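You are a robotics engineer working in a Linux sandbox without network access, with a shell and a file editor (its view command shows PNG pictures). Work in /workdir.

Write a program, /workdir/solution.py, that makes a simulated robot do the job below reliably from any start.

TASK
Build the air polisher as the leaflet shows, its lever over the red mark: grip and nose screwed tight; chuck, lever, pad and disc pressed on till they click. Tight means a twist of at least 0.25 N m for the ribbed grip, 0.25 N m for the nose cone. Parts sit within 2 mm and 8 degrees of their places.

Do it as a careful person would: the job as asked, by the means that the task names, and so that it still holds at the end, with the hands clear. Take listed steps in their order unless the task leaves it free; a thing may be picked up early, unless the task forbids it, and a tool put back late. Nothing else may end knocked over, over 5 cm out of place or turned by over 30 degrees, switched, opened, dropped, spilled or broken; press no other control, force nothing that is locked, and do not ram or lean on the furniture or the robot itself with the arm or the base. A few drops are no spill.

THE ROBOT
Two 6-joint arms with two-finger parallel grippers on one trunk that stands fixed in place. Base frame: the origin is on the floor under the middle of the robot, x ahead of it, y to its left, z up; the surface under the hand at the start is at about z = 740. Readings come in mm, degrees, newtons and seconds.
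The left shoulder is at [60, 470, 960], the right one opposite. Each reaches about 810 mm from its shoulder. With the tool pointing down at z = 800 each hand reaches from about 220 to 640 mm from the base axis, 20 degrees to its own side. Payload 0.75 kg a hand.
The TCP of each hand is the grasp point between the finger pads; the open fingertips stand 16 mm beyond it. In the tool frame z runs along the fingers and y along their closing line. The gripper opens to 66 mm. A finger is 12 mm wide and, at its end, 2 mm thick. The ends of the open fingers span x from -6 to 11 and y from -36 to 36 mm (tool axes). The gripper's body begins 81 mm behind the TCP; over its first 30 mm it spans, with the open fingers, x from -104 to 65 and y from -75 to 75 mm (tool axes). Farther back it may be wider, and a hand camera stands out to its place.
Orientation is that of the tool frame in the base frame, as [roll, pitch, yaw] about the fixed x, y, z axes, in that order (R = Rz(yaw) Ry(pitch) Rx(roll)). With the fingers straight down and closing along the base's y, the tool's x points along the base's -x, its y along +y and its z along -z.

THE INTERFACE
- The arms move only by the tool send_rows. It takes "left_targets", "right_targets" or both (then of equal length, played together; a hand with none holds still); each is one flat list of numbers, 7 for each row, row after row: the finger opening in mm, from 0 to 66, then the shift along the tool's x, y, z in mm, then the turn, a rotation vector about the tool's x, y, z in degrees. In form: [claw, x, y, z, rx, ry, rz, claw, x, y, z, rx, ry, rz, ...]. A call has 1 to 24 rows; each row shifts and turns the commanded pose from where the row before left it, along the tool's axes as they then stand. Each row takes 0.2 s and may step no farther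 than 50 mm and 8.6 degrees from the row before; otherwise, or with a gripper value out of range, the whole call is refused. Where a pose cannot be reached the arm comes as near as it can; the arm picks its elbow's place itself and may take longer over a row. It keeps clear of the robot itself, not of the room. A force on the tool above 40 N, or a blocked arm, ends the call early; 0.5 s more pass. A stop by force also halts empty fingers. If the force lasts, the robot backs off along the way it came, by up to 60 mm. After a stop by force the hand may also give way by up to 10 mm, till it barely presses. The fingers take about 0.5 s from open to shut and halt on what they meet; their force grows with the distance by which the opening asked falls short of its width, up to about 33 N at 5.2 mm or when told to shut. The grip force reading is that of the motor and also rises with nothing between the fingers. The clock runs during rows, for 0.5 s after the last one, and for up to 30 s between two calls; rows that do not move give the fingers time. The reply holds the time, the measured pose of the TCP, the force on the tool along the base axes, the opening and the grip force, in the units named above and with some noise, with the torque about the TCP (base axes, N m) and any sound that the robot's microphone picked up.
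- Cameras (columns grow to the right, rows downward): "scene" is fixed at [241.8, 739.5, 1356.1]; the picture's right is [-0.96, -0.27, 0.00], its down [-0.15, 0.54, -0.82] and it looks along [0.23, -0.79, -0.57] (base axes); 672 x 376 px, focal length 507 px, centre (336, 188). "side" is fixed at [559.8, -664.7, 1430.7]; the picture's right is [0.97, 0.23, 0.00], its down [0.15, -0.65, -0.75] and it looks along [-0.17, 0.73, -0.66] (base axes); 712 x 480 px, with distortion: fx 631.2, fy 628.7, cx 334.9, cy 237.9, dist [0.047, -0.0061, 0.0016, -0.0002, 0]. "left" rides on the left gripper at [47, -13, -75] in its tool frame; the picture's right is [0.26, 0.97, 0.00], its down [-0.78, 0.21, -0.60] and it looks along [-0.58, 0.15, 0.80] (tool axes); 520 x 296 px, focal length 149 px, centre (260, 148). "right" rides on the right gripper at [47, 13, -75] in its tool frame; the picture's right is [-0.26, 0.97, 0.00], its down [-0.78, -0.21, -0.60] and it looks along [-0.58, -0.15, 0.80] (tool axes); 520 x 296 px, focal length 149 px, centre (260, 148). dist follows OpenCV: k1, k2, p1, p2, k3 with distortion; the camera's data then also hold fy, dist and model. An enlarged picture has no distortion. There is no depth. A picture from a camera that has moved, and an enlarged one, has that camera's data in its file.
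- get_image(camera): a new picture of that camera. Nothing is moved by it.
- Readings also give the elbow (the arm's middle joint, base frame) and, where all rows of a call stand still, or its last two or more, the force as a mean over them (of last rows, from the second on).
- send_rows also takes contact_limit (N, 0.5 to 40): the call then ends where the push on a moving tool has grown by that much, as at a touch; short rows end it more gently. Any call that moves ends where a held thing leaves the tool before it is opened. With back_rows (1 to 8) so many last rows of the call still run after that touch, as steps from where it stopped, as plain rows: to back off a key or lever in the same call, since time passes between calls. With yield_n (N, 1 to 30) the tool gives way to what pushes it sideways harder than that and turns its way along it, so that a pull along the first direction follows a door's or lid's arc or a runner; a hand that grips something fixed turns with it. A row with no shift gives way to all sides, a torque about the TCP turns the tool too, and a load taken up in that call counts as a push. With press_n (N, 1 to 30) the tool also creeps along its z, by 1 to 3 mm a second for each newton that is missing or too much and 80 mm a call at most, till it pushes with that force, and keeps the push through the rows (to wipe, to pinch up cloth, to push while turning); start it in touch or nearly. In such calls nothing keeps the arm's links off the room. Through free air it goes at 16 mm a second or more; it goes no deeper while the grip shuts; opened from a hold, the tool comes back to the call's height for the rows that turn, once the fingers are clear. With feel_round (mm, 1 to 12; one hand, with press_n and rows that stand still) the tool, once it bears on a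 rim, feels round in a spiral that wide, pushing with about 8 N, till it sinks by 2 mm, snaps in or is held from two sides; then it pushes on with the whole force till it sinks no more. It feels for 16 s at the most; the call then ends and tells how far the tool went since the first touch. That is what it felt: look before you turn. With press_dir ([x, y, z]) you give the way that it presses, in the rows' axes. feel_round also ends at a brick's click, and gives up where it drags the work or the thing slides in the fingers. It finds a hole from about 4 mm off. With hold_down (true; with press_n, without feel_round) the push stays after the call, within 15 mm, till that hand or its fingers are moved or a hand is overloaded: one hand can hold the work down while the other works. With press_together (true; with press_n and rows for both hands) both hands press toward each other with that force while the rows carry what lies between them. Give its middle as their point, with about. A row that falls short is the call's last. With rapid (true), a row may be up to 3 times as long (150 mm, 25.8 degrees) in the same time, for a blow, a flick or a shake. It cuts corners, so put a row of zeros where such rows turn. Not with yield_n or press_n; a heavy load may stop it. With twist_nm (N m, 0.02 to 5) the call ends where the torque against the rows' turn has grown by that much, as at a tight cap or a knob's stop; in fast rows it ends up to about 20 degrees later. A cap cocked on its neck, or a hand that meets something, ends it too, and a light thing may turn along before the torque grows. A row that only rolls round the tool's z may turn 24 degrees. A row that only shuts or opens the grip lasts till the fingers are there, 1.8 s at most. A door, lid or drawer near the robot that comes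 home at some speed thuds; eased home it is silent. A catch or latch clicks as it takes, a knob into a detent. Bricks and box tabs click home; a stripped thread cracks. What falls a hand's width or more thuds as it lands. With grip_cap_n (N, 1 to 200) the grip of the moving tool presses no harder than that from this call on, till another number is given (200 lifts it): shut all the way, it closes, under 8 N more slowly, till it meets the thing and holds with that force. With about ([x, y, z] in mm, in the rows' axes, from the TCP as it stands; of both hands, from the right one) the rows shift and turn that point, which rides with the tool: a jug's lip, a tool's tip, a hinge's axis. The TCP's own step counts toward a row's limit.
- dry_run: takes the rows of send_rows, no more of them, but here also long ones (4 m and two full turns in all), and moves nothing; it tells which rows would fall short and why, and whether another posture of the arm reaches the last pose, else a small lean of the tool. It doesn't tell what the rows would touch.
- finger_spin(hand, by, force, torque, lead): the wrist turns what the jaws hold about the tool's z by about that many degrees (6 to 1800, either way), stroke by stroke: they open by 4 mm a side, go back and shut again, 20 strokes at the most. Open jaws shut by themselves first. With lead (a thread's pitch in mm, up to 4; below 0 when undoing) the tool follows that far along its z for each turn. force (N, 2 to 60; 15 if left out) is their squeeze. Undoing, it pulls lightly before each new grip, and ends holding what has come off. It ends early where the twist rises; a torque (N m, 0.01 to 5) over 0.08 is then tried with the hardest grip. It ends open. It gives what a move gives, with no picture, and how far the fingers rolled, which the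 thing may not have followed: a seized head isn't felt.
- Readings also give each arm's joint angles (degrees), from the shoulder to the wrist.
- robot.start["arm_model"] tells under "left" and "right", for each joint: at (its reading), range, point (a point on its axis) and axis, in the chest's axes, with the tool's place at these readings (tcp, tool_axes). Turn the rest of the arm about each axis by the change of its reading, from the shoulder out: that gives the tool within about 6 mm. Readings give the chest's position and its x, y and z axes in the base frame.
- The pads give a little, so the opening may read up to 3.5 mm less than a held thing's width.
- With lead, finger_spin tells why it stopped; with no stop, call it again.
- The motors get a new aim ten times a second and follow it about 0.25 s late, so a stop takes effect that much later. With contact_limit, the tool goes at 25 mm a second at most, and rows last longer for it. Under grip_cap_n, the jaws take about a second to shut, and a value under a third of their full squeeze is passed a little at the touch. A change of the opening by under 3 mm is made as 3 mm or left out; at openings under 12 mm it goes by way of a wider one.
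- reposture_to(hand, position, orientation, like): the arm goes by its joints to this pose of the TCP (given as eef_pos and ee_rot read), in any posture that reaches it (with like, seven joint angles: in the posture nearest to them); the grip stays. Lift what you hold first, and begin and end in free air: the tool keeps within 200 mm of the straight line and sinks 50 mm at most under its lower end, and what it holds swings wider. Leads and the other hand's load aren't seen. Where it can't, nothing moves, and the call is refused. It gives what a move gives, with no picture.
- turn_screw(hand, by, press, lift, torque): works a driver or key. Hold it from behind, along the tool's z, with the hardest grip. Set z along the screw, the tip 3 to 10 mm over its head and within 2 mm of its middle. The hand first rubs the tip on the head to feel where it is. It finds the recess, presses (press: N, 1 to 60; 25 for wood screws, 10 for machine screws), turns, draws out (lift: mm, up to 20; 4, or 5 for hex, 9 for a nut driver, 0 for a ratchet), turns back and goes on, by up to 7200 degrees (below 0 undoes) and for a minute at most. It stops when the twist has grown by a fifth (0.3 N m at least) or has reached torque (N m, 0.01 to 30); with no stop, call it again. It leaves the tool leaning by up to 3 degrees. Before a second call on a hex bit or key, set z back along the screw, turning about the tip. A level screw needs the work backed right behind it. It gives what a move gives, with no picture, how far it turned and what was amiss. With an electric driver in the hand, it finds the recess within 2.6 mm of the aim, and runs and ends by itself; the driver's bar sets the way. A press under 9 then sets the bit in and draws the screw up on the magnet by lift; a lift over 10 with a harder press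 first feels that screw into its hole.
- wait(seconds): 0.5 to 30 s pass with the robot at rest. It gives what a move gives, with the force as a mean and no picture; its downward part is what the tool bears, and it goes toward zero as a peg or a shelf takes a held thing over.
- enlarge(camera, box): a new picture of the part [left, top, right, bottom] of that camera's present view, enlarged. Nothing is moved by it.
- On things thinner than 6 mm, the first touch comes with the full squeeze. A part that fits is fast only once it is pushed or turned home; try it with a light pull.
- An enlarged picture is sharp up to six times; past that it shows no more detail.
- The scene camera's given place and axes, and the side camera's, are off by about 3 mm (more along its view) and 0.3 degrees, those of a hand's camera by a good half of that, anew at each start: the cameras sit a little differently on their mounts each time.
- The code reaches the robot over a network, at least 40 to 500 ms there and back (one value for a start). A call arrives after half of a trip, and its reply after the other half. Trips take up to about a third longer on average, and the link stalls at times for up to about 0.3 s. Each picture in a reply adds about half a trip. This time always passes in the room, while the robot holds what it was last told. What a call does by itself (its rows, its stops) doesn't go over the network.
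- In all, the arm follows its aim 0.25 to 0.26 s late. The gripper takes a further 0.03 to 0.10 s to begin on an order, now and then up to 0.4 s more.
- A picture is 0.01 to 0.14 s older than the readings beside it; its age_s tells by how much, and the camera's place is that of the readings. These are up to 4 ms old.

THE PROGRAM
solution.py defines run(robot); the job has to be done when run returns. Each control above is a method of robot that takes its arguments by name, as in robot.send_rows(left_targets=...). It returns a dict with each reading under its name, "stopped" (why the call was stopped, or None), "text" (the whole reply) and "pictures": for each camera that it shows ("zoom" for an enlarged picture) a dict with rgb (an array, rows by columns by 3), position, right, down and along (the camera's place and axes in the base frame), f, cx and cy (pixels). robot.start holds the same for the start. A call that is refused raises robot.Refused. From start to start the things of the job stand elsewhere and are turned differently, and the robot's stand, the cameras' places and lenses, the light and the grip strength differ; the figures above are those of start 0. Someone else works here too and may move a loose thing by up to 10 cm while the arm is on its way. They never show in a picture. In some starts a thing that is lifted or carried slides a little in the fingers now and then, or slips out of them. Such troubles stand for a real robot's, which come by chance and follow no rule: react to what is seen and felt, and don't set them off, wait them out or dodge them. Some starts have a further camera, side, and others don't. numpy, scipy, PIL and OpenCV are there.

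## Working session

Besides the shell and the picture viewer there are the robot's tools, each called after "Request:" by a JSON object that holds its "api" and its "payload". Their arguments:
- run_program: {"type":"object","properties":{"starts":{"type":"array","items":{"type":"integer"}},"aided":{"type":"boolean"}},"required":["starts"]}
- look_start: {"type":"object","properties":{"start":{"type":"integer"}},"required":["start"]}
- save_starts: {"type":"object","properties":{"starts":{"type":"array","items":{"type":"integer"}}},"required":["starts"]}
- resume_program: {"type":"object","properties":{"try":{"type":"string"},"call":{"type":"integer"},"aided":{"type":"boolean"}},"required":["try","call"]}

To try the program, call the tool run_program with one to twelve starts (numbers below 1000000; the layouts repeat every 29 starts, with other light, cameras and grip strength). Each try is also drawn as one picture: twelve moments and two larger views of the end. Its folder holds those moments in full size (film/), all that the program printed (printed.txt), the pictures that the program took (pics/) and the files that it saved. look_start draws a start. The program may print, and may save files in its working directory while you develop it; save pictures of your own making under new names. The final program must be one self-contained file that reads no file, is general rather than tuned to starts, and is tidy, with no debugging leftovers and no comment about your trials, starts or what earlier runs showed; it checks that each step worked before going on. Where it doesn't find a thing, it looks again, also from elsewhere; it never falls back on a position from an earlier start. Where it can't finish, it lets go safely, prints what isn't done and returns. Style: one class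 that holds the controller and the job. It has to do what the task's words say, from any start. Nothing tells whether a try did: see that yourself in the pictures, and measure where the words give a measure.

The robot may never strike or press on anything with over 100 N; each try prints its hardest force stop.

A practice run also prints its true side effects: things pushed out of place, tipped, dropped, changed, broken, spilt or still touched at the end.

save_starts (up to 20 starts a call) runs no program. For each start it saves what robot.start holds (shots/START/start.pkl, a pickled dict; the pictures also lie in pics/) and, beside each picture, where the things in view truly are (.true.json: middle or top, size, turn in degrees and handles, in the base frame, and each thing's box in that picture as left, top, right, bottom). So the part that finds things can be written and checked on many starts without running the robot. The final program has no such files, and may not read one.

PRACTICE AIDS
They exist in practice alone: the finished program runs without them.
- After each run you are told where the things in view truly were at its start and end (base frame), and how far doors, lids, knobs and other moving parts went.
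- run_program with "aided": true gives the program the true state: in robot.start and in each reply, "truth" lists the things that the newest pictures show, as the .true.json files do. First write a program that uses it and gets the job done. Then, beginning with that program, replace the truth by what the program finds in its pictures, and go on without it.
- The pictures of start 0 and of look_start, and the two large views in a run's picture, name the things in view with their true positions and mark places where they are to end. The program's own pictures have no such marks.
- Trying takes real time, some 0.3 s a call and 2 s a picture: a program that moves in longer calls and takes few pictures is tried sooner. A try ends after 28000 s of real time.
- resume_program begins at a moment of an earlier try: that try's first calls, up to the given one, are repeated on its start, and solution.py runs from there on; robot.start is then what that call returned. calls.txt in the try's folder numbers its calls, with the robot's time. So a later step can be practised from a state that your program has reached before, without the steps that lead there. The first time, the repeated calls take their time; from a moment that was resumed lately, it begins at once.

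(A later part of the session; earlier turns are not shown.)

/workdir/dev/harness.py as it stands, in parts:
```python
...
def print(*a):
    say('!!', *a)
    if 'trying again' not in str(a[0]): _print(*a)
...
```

Request:
{"api": "run_program", "payload": {"starts": [20,21,22,23,24,25,26,27,28,101]}}

```text
start 20: the program ran to its end; ended at 2220 s after 1421 calls; force stops 0; side effects: none; picture: runs/047_start20/film.png
truly, at the start (base frame, mm): tail head middle [402.0, -191.0, 771.0], turned -69.0 degrees; exhaust ring middle [448.0, -324.0, 760.0], turned -69.0 degrees; locating pin middle [629.0, 170.0, 779.0], turned -67.0 degrees; ball bearing middle [464.0, 163.0, 762.0], turned -67.0 degrees; end plate middle [437.0, 231.0, 760.0], turned -67.0 degrees; ball bearing middle [514.0, 184.0, 762.0], turned -67.0 degrees; end plate middle [505.0, 261.0, 760.0], turned -67.0 degrees; motor cylinder middle [575.0, 291.0, 776.0], turned -67.0 degrees; rotor middle [602.0, 222.0, 796.0], turned -67.0 degrees; vane middle [487.0, 109.0, 765.0], turned -67.0 degrees; vane middle [520.0, 123.0, 765.0], turned -67.0 degrees; vane middle [554.0, 138.0, 765.0], turned -67.0 degrees; vane middle [587.0, 152.0, 765.0], turned -67.0 degrees; shaft spacer middle [556.0, 202.0, 764.0], turned -67.0 degrees; ribbed grip middle [588.0, -266.0, 794.0], turned -69.0 degrees; nose cone middle [494.0, -199.0, 771.0], turned -69.0 degrees
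truly, at the end (base frame, mm): tail head middle [488.0, 0.0, 776.0], turned -90.0 degrees; exhaust ring middle [495.0, 1.0, 791.0], turned -73.0 degrees; locating pin middle [515.0, 1.0, 824.0], turned -136.0 degrees; ball bearing middle [495.0, 1.0, 805.0], turned -71.0 degrees; end plate middle [496.0, 1.0, 807.0], turned -89.0 degrees; ball bearing middle [495.0, 1.0, 857.0], turned -70.0 degrees; end plate middle [495.0, 1.0, 855.0], turned -91.0 degrees; motor cylinder middle [496.0, 1.0, 831.0], turned -90.0 degrees; rotor middle [496.0, 1.0, 851.0], turned 89.0 degrees; vane middle [506.0, 1.0, 831.0], turned 178.0 degrees; vane middle [496.0, 12.0, 831.0], turned -92.0 degrees; vane middle [485.0, 1.0, 831.0], turned -3.0 degrees; vane middle [495.0, -9.0, 831.0], turned 87.0 degrees; shaft spacer middle [495.0, 1.0, 871.0], turned -85.0 degrees; ribbed grip middle [495.0, 0.0, 833.0], turned -59.0 degrees; nose cone middle [495.0, 0.0, 875.0], turned -64.0 degrees
The polisher is built.

start 21: the program ran to its end; ended at 2009 s after 1407 calls; force stops 0; side effects: none; picture: runs/047_start21/film.png
truly, at the start (base frame, mm): tail head middle [419.0, -134.0, 771.0], turned -100.0 degrees; exhaust ring middle [391.0, -271.0, 760.0], turned -100.0 degrees; locating pin middle [605.0, 117.0, 779.0], turned -82.0 degrees; ball bearing middle [444.0, 153.0, 762.0], turned -82.0 degrees; end plate middle [435.0, 226.0, 760.0], turned -82.0 degrees; ball bearing middle [498.0, 160.0, 762.0], turned -82.0 degrees; end plate middle [509.0, 237.0, 760.0], turned -82.0 degrees; motor cylinder middle [584.0, 248.0, 776.0], turned -82.0 degrees; rotor middle [593.0, 174.0, 796.0], turned -82.0 degrees; vane middle [452.0, 95.0, 765.0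], turned -82.0 degrees; vane middle [488.0, 100.0, 765.0], turned -82.0 degrees; vane middle [524.0, 106.0, 765.0], turned -82.0 degrees; vane middle [559.0, 111.0, 765.0], turned -82.0 degrees; shaft spacer middle [543.0, 167.0, 764.0], turned -82.0 degrees; ribbed grip middle [542.0, -293.0, 794.0], turned -100.0 degrees; nose cone middle [495.0, -188.0, 771.0], turned -100.0 degrees
truly, at the end (base frame, mm): tail head middle [488.0, 0.0, 776.0], turned -90.0 degrees; exhaust ring middle [495.0, 1.0, 791.0], turned -45.0 degrees; locating pin middle [515.0, 0.0, 824.0], turned -120.0 degrees; ball bearing middle [495.0, 0.0, 805.0], turned -96.0 degrees; end plate middle [495.0, 0.0, 807.0], turned -90.0 degrees; ball bearing middle [496.0, 1.0, 857.0], turned -93.0 degrees; end plate middle [496.0, 1.0, 855.0], turned -91.0 degrees; motor cylinder middle [495.0, 0.0, 831.0], turned -90.0 degrees; rotor middle [495.0, 1.0, 851.0], turned 0.0 degrees; vane middle [496.0, -11.0, 831.0], turned 90.0 degrees; vane middle [505.0, 0.0, 831.0], turned -180.0 degrees; vane middle [495.0, 11.0, 831.0], turned -89.0 degrees; vane middle [485.0, 0.0, 831.0], turned 0.0 degrees; shaft spacer middle [496.0, 1.0, 871.0], turned -99.0 degrees; ribbed grip middle [495.0, 0.0, 833.0], turned -88.0 degrees; nose cone middle [495.0, 0.0, 875.0], turned -92.0 degrees
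upper plate: stopped in row 8 (left hand): the held thing left the tool; the commanded pose is now the measured one; trying again
The polisher is built.

start 22: the program ran to its end; ended at 2817 s after 1566 calls; force stops 0; side effects: none; picture: runs/047_start22/film.png
truly, at the start (base frame, mm): tail head middle [418.0, -177.0, 771.0], turned -77.0 degrees; exhaust ring middle [445.0, -315.0, 760.0], turned -77.0 degrees; locating pin middle [565.0, 105.0, 779.0], turned -98.0 degrees; ball bearing middle [421.0, 184.0, 762.0], turned -98.0 degrees; end plate middle [434.0, 257.0, 760.0], turned -98.0 degrees; ball bearing middle [475.0, 176.0, 762.0], turned -98.0 degrees; end plate middle [507.0, 246.0, 760.0], turned -98.0 degrees; motor cylinder middle [582.0, 236.0, 776.0], turned -98.0 degrees; rotor middle [570.0, 163.0, 796.0], turned -98.0 degrees; vane middle [413.0, 126.0, 765.0], turned -98.0 degrees; vane middle [449.0, 121.0, 765.0], turned -98.0 degrees; vane middle [484.0, 116.0, 765.0], turned -98.0 degrees; vane middle [520.0, 111.0, 765.0], turned -98.0 degrees; shaft spacer middle [520.0, 170.0, 764.0], turned -98.0 degrees; ribbed grip middle [592.0, -277.0, 794.0], turned -77.0 degrees; nose cone middle [508.0, -198.0, 771.0], turned -77.0 degrees
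truly, at the end (base frame, mm): tail head middle [488.0, 0.0, 776.0], turned -90.0 degrees; exhaust ring middle [495.0, 0.0, 791.0], turned -74.0 degrees; locating pin middle [515.0, 0.0, 824.0], turned -125.0 degrees; ball bearing middle [495.0, 0.0, 805.0], turned -70.0 degrees; end plate middle [496.0, 0.0, 807.0], turned -91.0 degrees; ball bearing middle [495.0, 0.0, 857.0], turned -113.0 degrees; end plate middle [495.0, -1.0, 855.0], turned -91.0 degrees; motor cylinder middle [496.0, 0.0, 831.0], turned -90.0 degrees; rotor middle [495.0, -1.0, 851.0], turned 86.0 degrees; vane middle [505.0, -1.0, 831.0], turned 175.0 degrees; vane middle [496.0, 12.0, 831.0], turned -94.0 degrees; vane middle [485.0, 0.0, 831.0], turned -4.0 degrees; vane middle [494.0, -11.0, 831.0], turned 85.0 degrees; shaft spacer middle [495.0, -1.0, 871.0], turned -111.0 degrees; ribbed grip middle [495.0, 0.0, 833.0], turned -69.0 degrees; nose cone middle [495.0, 0.0, 875.0], turned -67.0 degrees
cylinder: a place is out of the left arm's reach; trying again
cylinder: the cylinder cannot be passed on; trying again
upper plate: stopped in row 8 (left hand): the held thing left the tool; the commanded pose is now the measured one; trying again
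The polisher is built.

start 23: the program ran to its end; ended at 2098 s after 1499 calls; force stops 0; side effects: none; picture: runs/047_start23/film.png
truly, at the start (base frame, mm): tail head middle [465.0, -99.0, 771.0], turned -91.0 degrees; exhaust ring middle [457.0, -239.0, 760.0], turned -91.0 degrees; locating pin middle [624.0, 139.0, 779.0], turned -77.0 degrees; ball bearing middle [461.0, 161.0, 762.0], turned -77.0 degrees; end plate middle [446.0, 234.0, 760.0], turned -77.0 degrees; ball bearing middle [514.0, 173.0, 762.0], turned -77.0 degrees; end plate middle [519.0, 250.0, 760.0], turned -77.0 degrees; motor cylinder middle [593.0, 267.0, 776.0], turned -77.0 degrees; rotor middle [607.0, 195.0, 796.0], turned -77.0 degrees; vane middle [474.0, 105.0, 765.0], turned -77.0 degrees; vane middle [509.0, 113.0, 765.0], turned -77.0 degrees; vane middle [544.0, 121.0, 765.0], turned -77.0 degrees; vane middle [579.0, 129.0, 765.0], turned -77.0 degrees; shaft spacer middle [558.0, 184.0, 764.0], turned -77.0 degrees; ribbed grip middle [609.0, -239.0, 794.0], turned -91.0 degrees; nose cone middle [548.0, -141.0, 771.0], turned -91.0 degrees
truly, at the end (base frame, mm): tail head middle [488.0, 0.0, 776.0], turned -89.0 degrees; exhaust ring middle [495.0, 0.0, 791.0], turned -85.0 degrees; locating pin middle [515.0, 0.0, 824.0], turned -101.0 degrees; ball bearing middle [495.0, 0.0, 805.0], turned -100.0 degrees; end plate middle [495.0, 0.0, 807.0], turned -91.0 degrees; ball bearing middle [495.0, 0.0, 857.0], turned -99.0 degrees; end plate middle [495.0, 0.0, 855.0], turned -92.0 degrees; motor cylinder middle [495.0, 0.0, 831.0], turned -92.0 degrees; rotor middle [495.0, 0.0, 851.0], turned 1.0 degrees; vane middle [495.0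, -11.0, 831.0], turned 91.0 degrees; vane middle [506.0, 0.0, 831.0], turned -179.0 degrees; vane middle [495.0, 10.0, 831.0], turned -89.0 degrees; vane middle [484.0, 0.0, 831.0], turned 0.0 degrees; shaft spacer middle [495.0, 0.0, 871.0], turned -98.0 degrees; ribbed grip middle [495.0, 0.0, 833.0], turned -84.0 degrees; nose cone middle [495.0, 0.0, 875.0], turned -88.0 degrees
The polisher is built.

start 24: the program ran to its end; ended at 2178 s after 1390 calls; force stops 0; side effects: none; picture: runs/047_start24/film.png
truly, at the start (base frame, mm): tail head middle [421.0, -106.0, 771.0], turned -91.0 degrees; exhaust ring middle [414.0, -246.0, 760.0], turned -91.0 degrees; locating pin middle [560.0, 188.0, 779.0], turned -69.0 degrees; ball bearing middle [395.0, 187.0, 762.0], turned -69.0 degrees; end plate middle [371.0, 257.0, 760.0], turned -69.0 degrees; ball bearing middle [446.0, 207.0, 762.0], turned -69.0 degrees; end plate middle [440.0, 284.0, 760.0], turned -69.0 degrees; motor cylinder middle [511.0, 311.0, 776.0], turned -69.0 degrees; rotor middle [535.0, 241.0, 796.0], turned -69.0 degrees; vane middle [416.0, 133.0, 765.0], turned -69.0 degrees; vane middle [450.0, 146.0, 765.0], turned -69.0 degrees; vane middle [483.0, 159.0, 765.0], turned -69.0 degrees; vane middle [517.0, 172.0, 765.0], turned -69.0 degrees; shaft spacer middle [489.0, 223.0, 764.0], turned -69.0 degrees; ribbed grip middle [566.0, -246.0, 794.0], turned -91.0 degrees; nose cone middle [504.0, -148.0, 771.0], turned -91.0 degrees
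truly, at the end (base frame, mm): tail head middle [487.0, 0.0, 776.0], turned -89.0 degrees; exhaust ring middle [495.0, 0.0, 791.0], turned -94.0 degrees; locating pin middle [514.0, 0.0, 824.0], turned -114.0 degrees; ball bearing middle [495.0, -1.0, 805.0], turned -98.0 degrees; end plate middle [494.0, -1.0, 807.0], turned -89.0 degrees; ball bearing middle [495.0, -1.0, 857.0], turned -105.0 degrees; end plate middle [495.0, 0.0, 855.0], turned -93.0 degrees; motor cylinder middle [495.0, 0.0, 831.0], turned -90.0 degrees; rotor middle [495.0, -1.0, 851.0], turned 3.0 degrees; vane middle [496.0, -12.0, 831.0], turned 93.0 degrees; vane middle [505.0, 0.0, 831.0], turned -177.0 degrees; vane middle [494.0, 9.0, 831.0], turned -87.0 degrees; vane middle [484.0, -1.0, 831.0], turned 3.0 degrees; shaft spacer middle [495.0, 0.0, 871.0], turned -107.0 degrees; ribbed grip middle [495.0, 0.0, 833.0], turned -87.0 degrees; nose cone middle [495.0, 0.0, 875.0], turned -94.0 degrees
The polisher is built.

start 25: the program ran to its end; ended at 2539 s after 1384 calls; force stops 0; side effects: none; picture: runs/047_start25/film.png
truly, at the start (base frame, mm): tail head middle [410.0, -137.0, 771.0], turned -119.0 degrees; exhaust ring middle [339.0, -258.0, 760.0], turned -119.0 degrees; locating pin middle [566.0, 120.0, 779.0], turned -97.0 degrees; ball bearing middle [421.0, 197.0, 762.0], turned -97.0 degrees; end plate middle [432.0, 270.0, 760.0], turned -97.0 degrees; ball bearing middle [474.0, 190.0, 762.0], turned -97.0 degrees; end plate middle [505.0, 261.0, 760.0], turned -97.0 degrees; motor cylinder middle [581.0, 251.0, 776.0], turned -97.0 degrees; rotor middle [569.0, 178.0, 796.0], turned -97.0 degrees; vane middle [413.0, 139.0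, 765.0], turned -97.0 degrees; vane middle [449.0, 135.0, 765.0], turned -97.0 degrees; vane middle [485.0, 130.0, 765.0], turned -97.0 degrees; vane middle [521.0, 126.0, 765.0], turned -97.0 degrees; shaft spacer middle [520.0, 184.0, 764.0], turned -97.0 degrees; ribbed grip middle [474.0, -327.0, 794.0], turned -119.0 degrees; nose cone middle [464.0, -212.0, 771.0], turned -119.0 degrees
truly, at the end (base frame, mm): tail head middle [488.0, 0.0, 776.0], turned -89.0 degrees; exhaust ring middle [495.0, 0.0, 791.0], turned 179.0 degrees; locating pin middle [515.0, 0.0, 824.0], turned -135.0 degrees; ball bearing middle [495.0, 0.0, 805.0], turned -133.0 degrees; end plate middle [495.0, 0.0, 807.0], turned -90.0 degrees; ball bearing middle [495.0, 0.0, 857.0], turned -108.0 degrees; end plate middle [495.0, 0.0, 855.0], turned -89.0 degrees; motor cylinder middle [495.0, 0.0, 831.0], turned -89.0 degrees; rotor middle [495.0, 0.0, 851.0], turned -89.0 degrees; vane middle [483.0, -1.0, 831.0], turned 1.0 degrees; vane middle [495.0, -12.0, 831.0], turned 91.0 degrees; vane middle [505.0, 0.0, 831.0], turned -179.0 degrees; vane middle [495.0, 10.0, 831.0], turned -89.0 degrees; shaft spacer middle [495.0, 0.0, 871.0], turned -119.0 degrees; ribbed grip middle [495.0, 0.0, 833.0], turned -109.0 degrees; nose cone middle [495.0, 0.0, 875.0], turned -103.0 degrees
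The polisher is built.

start 26: the program ran to its end; ended at 2673 s after 1528 calls; force stops 0; side effects: none; picture: runs/047_start26/film.png
truly, at the start (base frame, mm): tail head middle [447.0, -120.0, 771.0], turned -113.0 degrees; exhaust ring middle [388.0, -247.0, 760.0], turned -113.0 degrees; locating pin middle [556.0, 88.0, 779.0], turned -122.0 degrees; ball bearing middle [457.0, 219.0, 762.0], turned -122.0 degrees; end plate middle [498.0, 280.0, 760.0], turned -122.0 degrees; ball bearing middle [503.0, 190.0, 762.0], turned -122.0 degrees; end plate middle [561.0, 241.0, 760.0], turned -122.0 degrees; motor cylinder middle [625.0, 200.0, 776.0], turned -122.0 degrees; rotor middle [584.0, 139.0, 796.0], turned -122.0 degrees; vane middle [426.0, 170.0, 765.0], turned -122.0 degrees; vane middle [456.0, 151.0, 765.0], turned -122.0 degrees; vane middle [487.0, 131.0, 765.0], turned -122.0 degrees; vane middle [517.0, 112.0, 765.0], turned -122.0 degrees; shaft spacer middle [541.0, 166.0, 764.0], turned -122.0 degrees; ribbed grip middle [529.0, -303.0, 794.0], turned -113.0 degrees; nose cone middle [508.0, -190.0, 771.0], turned -113.0 degrees
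truly, at the end (base frame, mm): tail head middle [488.0, 0.0, 776.0], turned -89.0 degrees; exhaust ring middle [495.0, 0.0, 791.0], turned -63.0 degrees; locating pin middle [515.0, 0.0, 824.0], turned -140.0 degrees; ball bearing middle [495.0, 0.0, 805.0], turned -111.0 degrees; end plate middle [495.0, 0.0, 807.0], turned -89.0 degrees; ball bearing middle [495.0, 0.0, 857.0], turned -137.0 degrees; end plate middle [495.0, 0.0, 855.0], turned -89.0 degrees; motor cylinder middle [495.0, 0.0, 831.0], turned -91.0 degrees; rotor middle [495.0, -1.0, 851.0], turned -91.0 degrees; vane middle [495.0, -12.0, 831.0], turned 89.0 degrees; vane middle [505.0, -1.0, 831.0], turned 179.0 degrees; vane middle [496.0, 10.0, 831.0], turned -91.0 degrees; vane middle [485.0, 0.0, 831.0], turned -1.0 degrees; shaft spacer middle [495.0, 0.0, 871.0], turned -137.0 degrees; ribbed grip middle [495.0, 0.0, 833.0], turned -97.0 degrees; nose cone middle [495.0, 0.0, 875.0], turned -102.0 degrees
lower bearing: stopped in row 9 (left hand): the held thing left the tool; the commanded pose is now the measured one; trying again
cylinder: the assembly is not to be seen; trying again
upper plate: the assembly is not to be seen; trying again
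upper plate: the assembly is not to be seen; trying again
upper plate: the assembly is not to be seen; trying again
The polisher is built.

start 27: the program ran to its end; ended at 2181 s after 1360 calls; force stops 0; side effects: none; picture: runs/047_start27/film.png
truly, at the start (base frame, mm): tail head middle [384.0, -124.0, 771.0], turned -97.0 degrees; exhaust ring middle [362.0, -263.0, 760.0], turned -97.0 degrees; locating pin middle [489.0, 143.0, 779.0], turned -55.0 degrees; ball bearing middle [329.0, 103.0, 762.0], turned -55.0 degrees; end plate middle [289.0, 165.0, 760.0], turned -55.0 degrees; ball bearing middle [373.0, 134.0, 762.0], turned -55.0 degrees; end plate middle [350.0, 207.0, 760.0], turned -55.0 degrees; motor cylinder middle [412.0, 251.0, 776.0], turned -55.0 degrees; rotor middle [453.0, 188.0, 796.0], turned -55.0 degrees; vane middle [362.0, 56.0, 765.0], turned -55.0 degrees; vane middle [392.0, 76.0, 765.0], turned -55.0 degrees; vane middle [421.0, 96.0, 765.0], turned -55.0 degrees; vane middle [451.0, 117.0, 765.0], turned -55.0 degrees; shaft spacer middle [411.0, 160.0, 764.0], turned -55.0 degrees; ribbed grip middle [513.0, -278.0, 794.0], turned -97.0 degrees; nose cone middle [462.0, -175.0, 771.0], turned -97.0 degrees
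truly, at the end (base frame, mm): tail head middle [487.0, 0.0, 776.0], turned -90.0 degrees; exhaust ring middle [495.0, -1.0, 791.0], turned -34.0 degrees; locating pin middle [515.0, 0.0, 824.0], turned -114.0 degrees; ball bearing middle [495.0, 0.0, 805.0], turned -65.0 degrees; end plate middle [495.0, 0.0, 807.0], turned -90.0 degrees; ball bearing middle [495.0, 0.0, 857.0], turned -70.0 degrees; end plate middle [495.0, 0.0, 855.0], turned -91.0 degrees; motor cylinder middle [495.0, -1.0, 831.0], turned -90.0 degrees; rotor middle [495.0, 0.0, 851.0], turned -1.0 degrees; vane middle [495.0, -11.0, 831.0], turned 90.0 degrees; vane middle [505.0, 0.0, 831.0], turned 179.0 degrees; vane middle [495.0, 11.0, 831.0], turned -89.0 degrees; vane middle [485.0, 0.0, 831.0], turned 0.0 degrees; shaft spacer middle [495.0, 0.0, 871.0], turned -74.0 degrees; ribbed grip middle [495.0, 0.0, 833.0], turned -89.0 degrees; nose cone middle [495.0, 0.0, 875.0], turned -89.0 degrees
The polisher is built.

start 28: the program ran to its end; ended at 2206 s after 1514 calls; force stops 0; side effects: none; picture: runs/047_start28/film.png
truly, at the start (base frame, mm): tail head middle [405.0, -126.0, 771.0], turned -109.0 degrees; exhaust ring middle [355.0, -256.0, 760.0], turned -109.0 degrees; locating pin middle [610.0, 131.0, 779.0], turned -88.0 degrees; ball bearing middle [453.0, 183.0, 762.0], turned -88.0 degrees; end plate middle [453.0, 257.0, 760.0], turned -88.0 degrees; ball bearing middle [507.0, 185.0, 762.0], turned -88.0 degrees; end plate middle [527.0, 260.0, 760.0], turned -88.0 degrees; motor cylinder middle [602.0, 263.0, 776.0], turned -88.0 degrees; rotor middle [603.0, 189.0, 796.0], turned -88.0 degrees; vane middle [456.0, 125.0,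 765.0], turned -88.0 degrees; vane middle [492.0, 126.0, 765.0], turned -88.0 degrees; vane middle [528.0, 128.0, 765.0], turned -88.0 degrees; vane middle [564.0, 129.0, 765.0], turned -88.0 degrees; shaft spacer middle [553.0, 187.0, 764.0], turned -88.0 degrees; ribbed grip middle [500.0, -302.0, 794.0], turned -109.0 degrees; nose cone middle [471.0, -191.0, 771.0], turned -109.0 degrees
truly, at the end (base frame, mm): tail head middle [488.0, 0.0, 776.0], turned -89.0 degrees; exhaust ring middle [495.0, 0.0, 791.0], turned -44.0 degrees; locating pin middle [515.0, 0.0, 824.0], turned -108.0 degrees; ball bearing middle [494.0, 0.0, 805.0], turned -114.0 degrees; end plate middle [495.0, 0.0, 807.0], turned -90.0 degrees; ball bearing middle [494.0, 0.0, 857.0], turned -121.0 degrees; end plate middle [495.0, 0.0, 855.0], turned -92.0 degrees; motor cylinder middle [495.0, 1.0, 831.0], turned -93.0 degrees; rotor middle [494.0, 0.0, 851.0], turned 0.0 degrees; vane middle [495.0, -11.0, 831.0], turned 90.0 degrees; vane middle [504.0, 0.0, 831.0], turned -179.0 degrees; vane middle [495.0, 11.0, 831.0], turned -89.0 degrees; vane middle [484.0, 0.0, 831.0], turned 0.0 degrees; shaft spacer middle [494.0, 0.0, 871.0], turned -119.0 degrees; ribbed grip middle [495.0, 0.0, 833.0], turned -97.0 degrees; nose cone middle [495.0, 0.0, 875.0], turned -94.0 degrees
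cylinder: stopped in row 11 (left hand): the held thing left the tool; the commanded pose is now the measured one; trying again
upper plate: a place is out of the left arm's reach; trying again
upper plate: the upper plate cannot be passed on; trying again
The polisher is built.

start 101: the program ran to its end; ended at 2503 s after 1573 calls; force stops 0; side effects: none; picture: runs/047_start101/film.png
truly, at the start (base frame, mm): tail head middle [385.0, -80.0, 771.0], turned -110.0 degrees; exhaust ring middle [332.0, -209.0, 760.0], turned -110.0 degrees; locating pin middle [515.0, 114.0, 779.0], turned -86.0 degrees; ball bearing middle [357.0, 162.0, 762.0], turned -86.0 degrees; end plate middle [354.0, 236.0, 760.0], turned -86.0 degrees; ball bearing middle [411.0, 165.0, 762.0], turned -86.0 degrees; end plate middle [428.0, 241.0, 760.0], turned -86.0 degrees; motor cylinder middle [504.0, 246.0, 776.0], turned -86.0 degrees; rotor middle [507.0, 172.0, 796.0], turned -86.0 degrees; vane middle [361.0, 104.0, 765.0], turned -86.0 degrees; vane middle [397.0, 106.0, 765.0], turned -86.0 degrees; vane middle [433.0, 109.0, 765.0], turned -86.0 degrees; vane middle [469.0, 111.0, 765.0], turned -86.0 degrees; shaft spacer middle [457.0, 168.0, 764.0], turned -86.0 degrees; ribbed grip middle [476.0, -258.0, 794.0], turned -110.0 degrees; nose cone middle [449.0, -146.0, 771.0], turned -110.0 degrees
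truly, at the end (base frame, mm): tail head middle [487.0, 0.0, 776.0], turned -91.0 degrees; exhaust ring middle [495.0, 0.0, 791.0], turned -66.0 degrees; locating pin middle [514.0, 0.0, 824.0], turned -140.0 degrees; ball bearing middle [494.0, 0.0, 805.0], turned -109.0 degrees; end plate middle [495.0, 0.0, 807.0], turned -91.0 degrees; ball bearing middle [494.0, 0.0, 857.0], turned -111.0 degrees; end plate middle [495.0, 0.0, 855.0], turned -89.0 degrees; motor cylinder middle [495.0, 0.0, 831.0], turned -89.0 degrees; rotor middle [494.0, 0.0, 851.0], turned 89.0 degrees; vane middle [504.0, 0.0, 831.0], turned 180.0 degrees; vane middle [494.0, 11.0, 831.0], turned -90.0 degrees; vane middle [484.0, 0.0, 831.0], turned 0.0 degrees; vane middle [494.0, -10.0, 831.0], turned 91.0 degrees; shaft spacer middle [494.0, 0.0, 871.0], turned -99.0 degrees; ribbed grip middle [495.0, 0.0, 833.0], turned -110.0 degrees; nose cone middle [495.0, 0.0, 875.0], turned -105.0 degrees
The polisher is built.
```

```bash
cd /workdir && cp solution.py dev/solution_047.py && python -c "
import cv2
i=cv2.imread('runs/047_start20/film.png'); print(i.shape)"; ls runs/047_start20 runs/047_start20/film; tail -3 runs/047_start20/calls.txt
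```

```text
(1000, 1280, 3)
runs/047_start20:
calls.txt
film
film.png
pics
printed.txt
solution.py

runs/047_start20/film:
00_0s.png
01_56s.png
02_133s.png
03_212s.png
04_330s.png
05_511s.png
06_781s.png
07_961s.png
08_1187s.png
09_1462s.png
10_1998s.png
11_2220s.png
1419 2213.8 s send_rows
1420 2218.2 s send_rows
1421 2219.4 s send_rows
```

View /workdir/runs/047_start20/film.png

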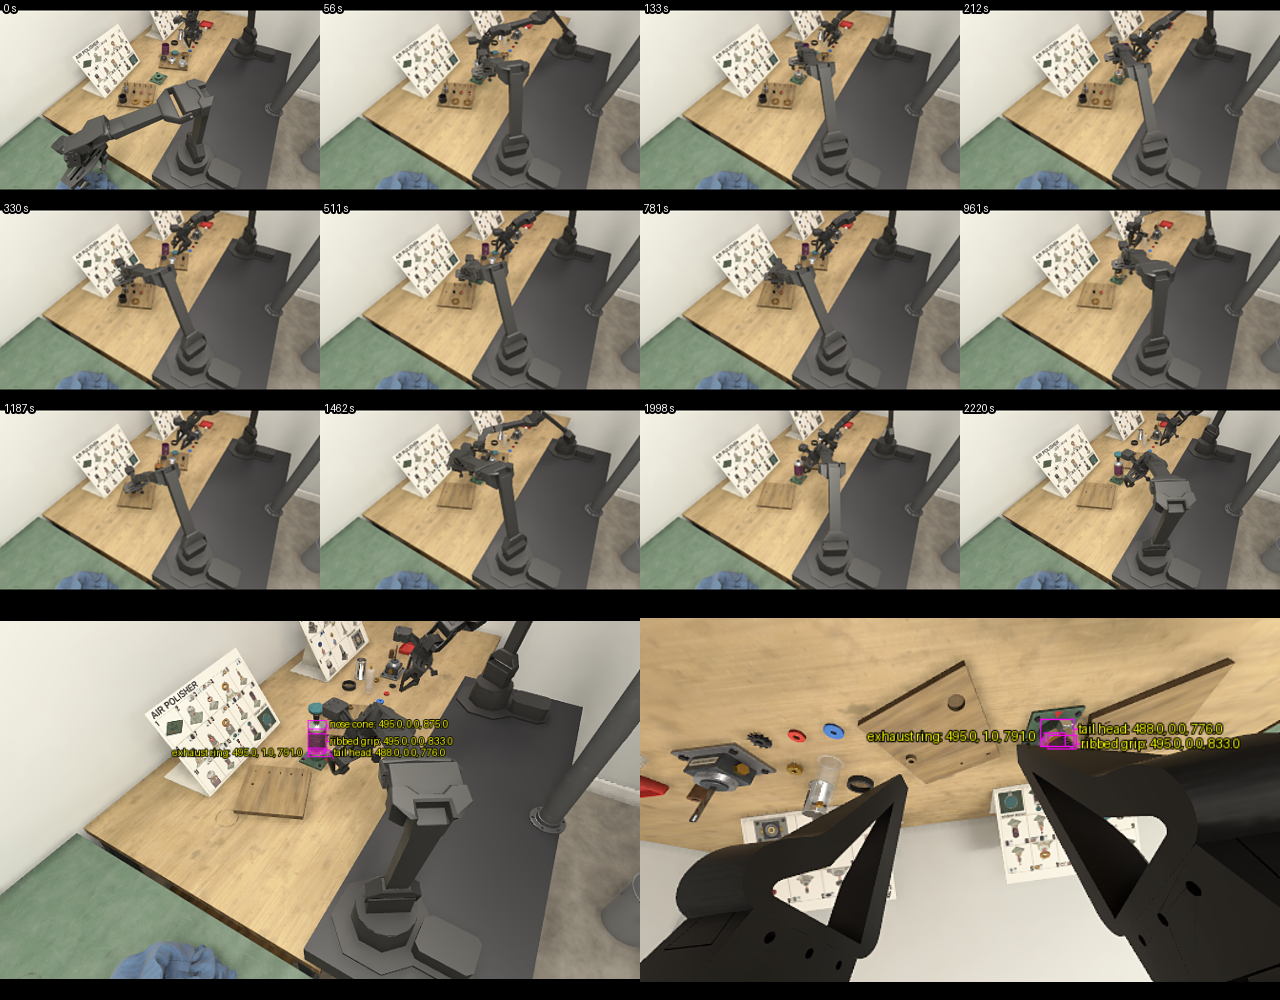

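```bash
cd /workdir && ls runs/047_start20/pics | tail -6; python - <<'EOF'
import cv2,glob,numpy as np
rows=[]
for s in [20,21,22,23,24,25,26,27,28,101]:
    fs=sorted(glob.glob(f'runs/047_start{s}/pics/*.png'),key=lambda f:int(f.split('/')[-1].split('_')[0]))
    ims=[cv2.imread(f) for f in fs[-2:]]
    ims=[cv2.resize(i,(480,273)) for i in ims]
    cv2.putText(ims[0],str(s),(4,22),0,0.8,(0,255,255),2)
    rows.append(np.hstack(ims))
cv2.imwrite('dev/m1.png',np.vstack([np.hstack(rows[k:k+2]) for k in range(0,10,2)]))
EOF
```

```text
974_zoom.json
974_zoom.png
997_zoom.json
997_zoom.png
998_zoom.json
998_zoom.png
```

View /workdir/dev/m1.png

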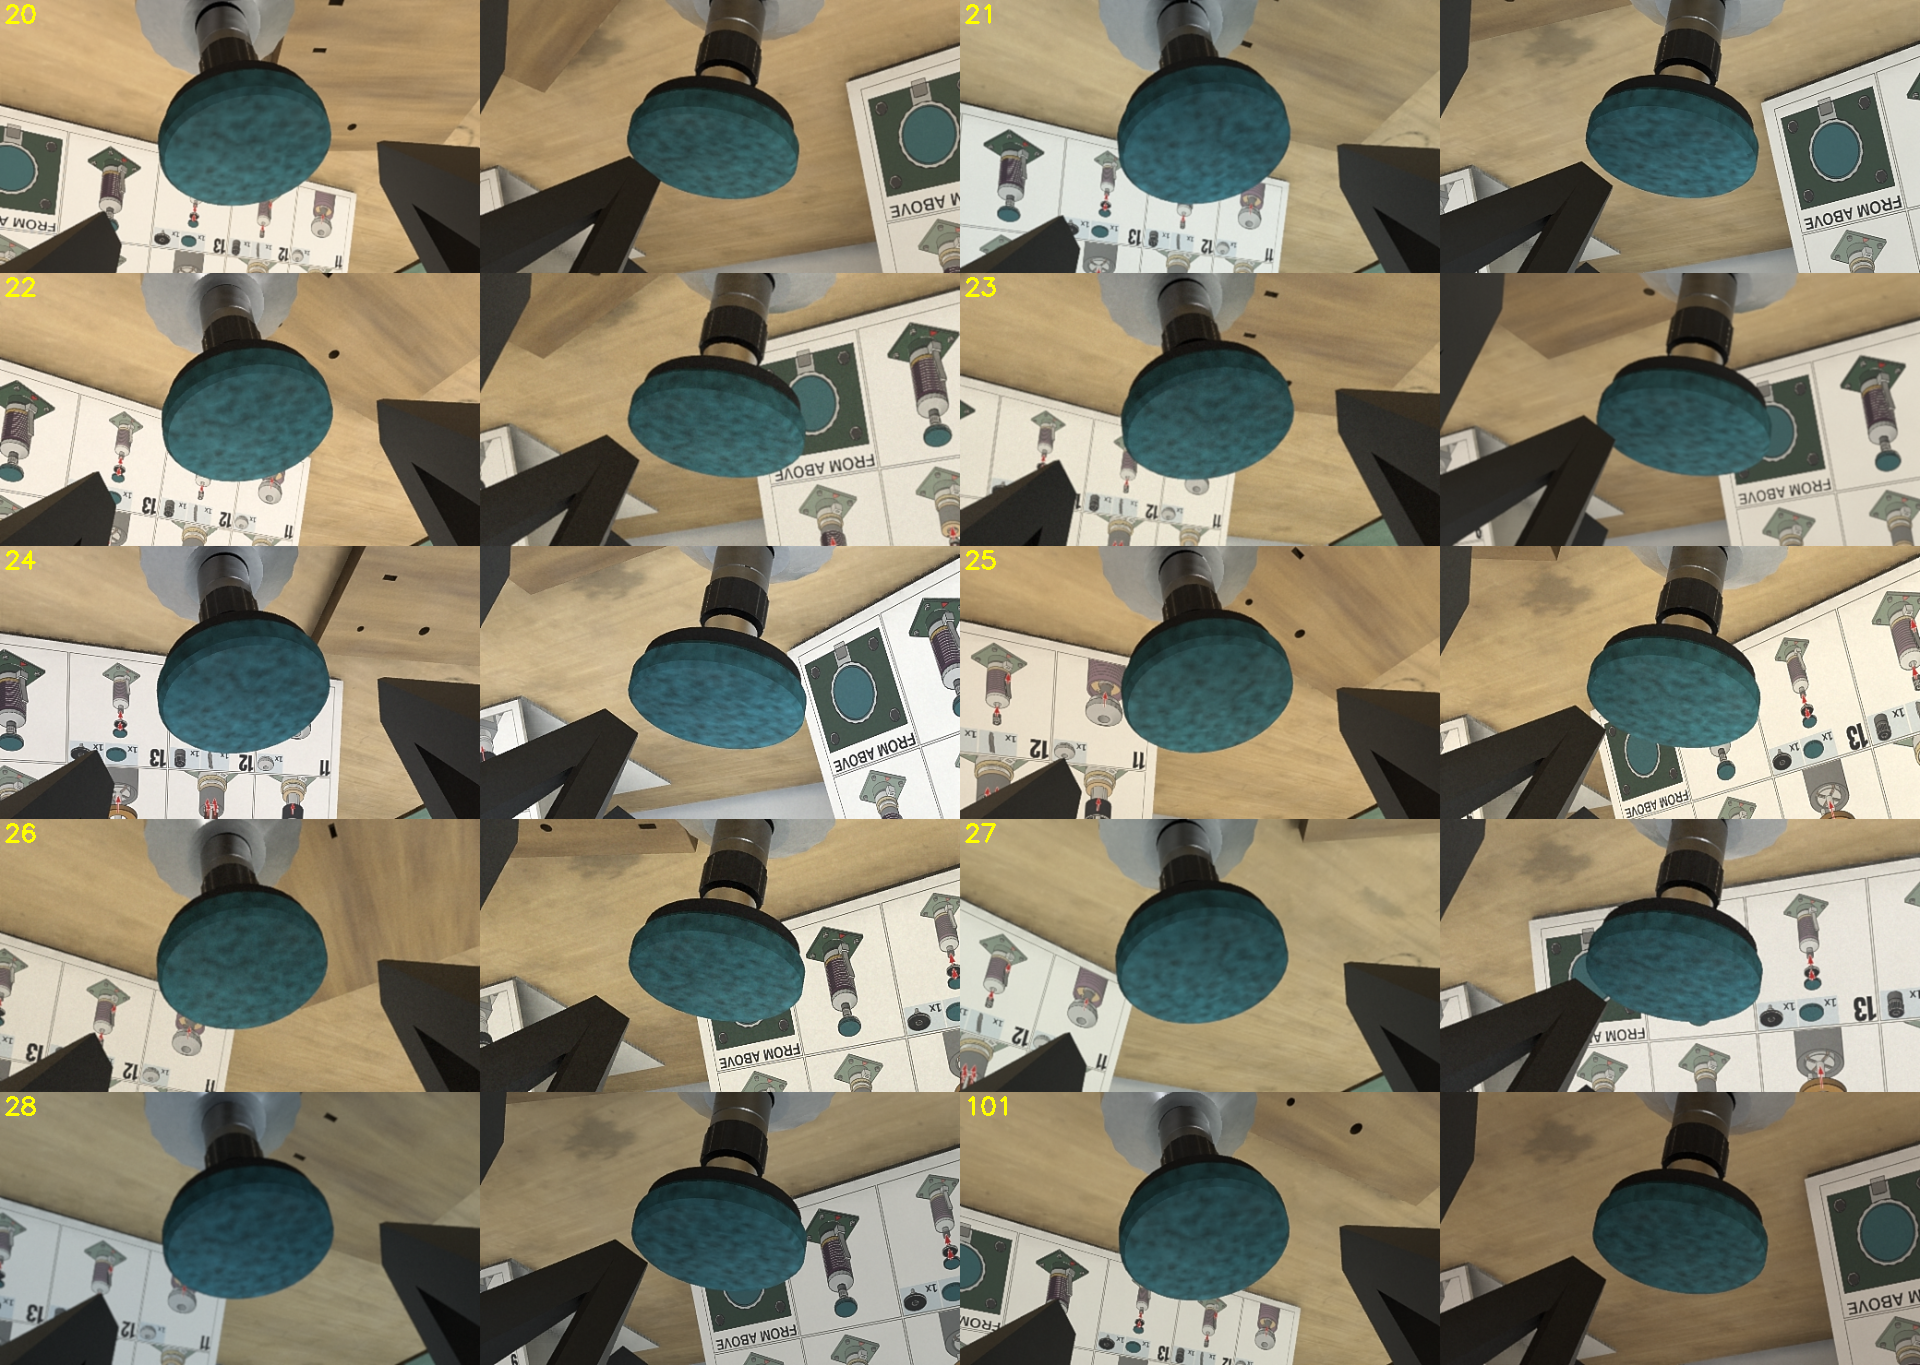

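```bash
cd /workdir && python - <<'EOF'
import cv2,glob,numpy as np
rows=[]
for s in [20,21,22,23,24,25,26,27,28,101]:
    i=cv2.imread(f'runs/047_start{s}/film.png')[615:985]
    i=np.hstack([i[:, 120:560], i[:,760:1280]]); cv2.putText(i,str(s),(4,26),0,0.9,(0,0,255),2); rows.append(i)
cv2.imwrite('dev/m1.png',np.vstack([np.hstack(rows[k:k+2]) for k in range(0,10,2)]))
EOF
```

```text
(no output)
```

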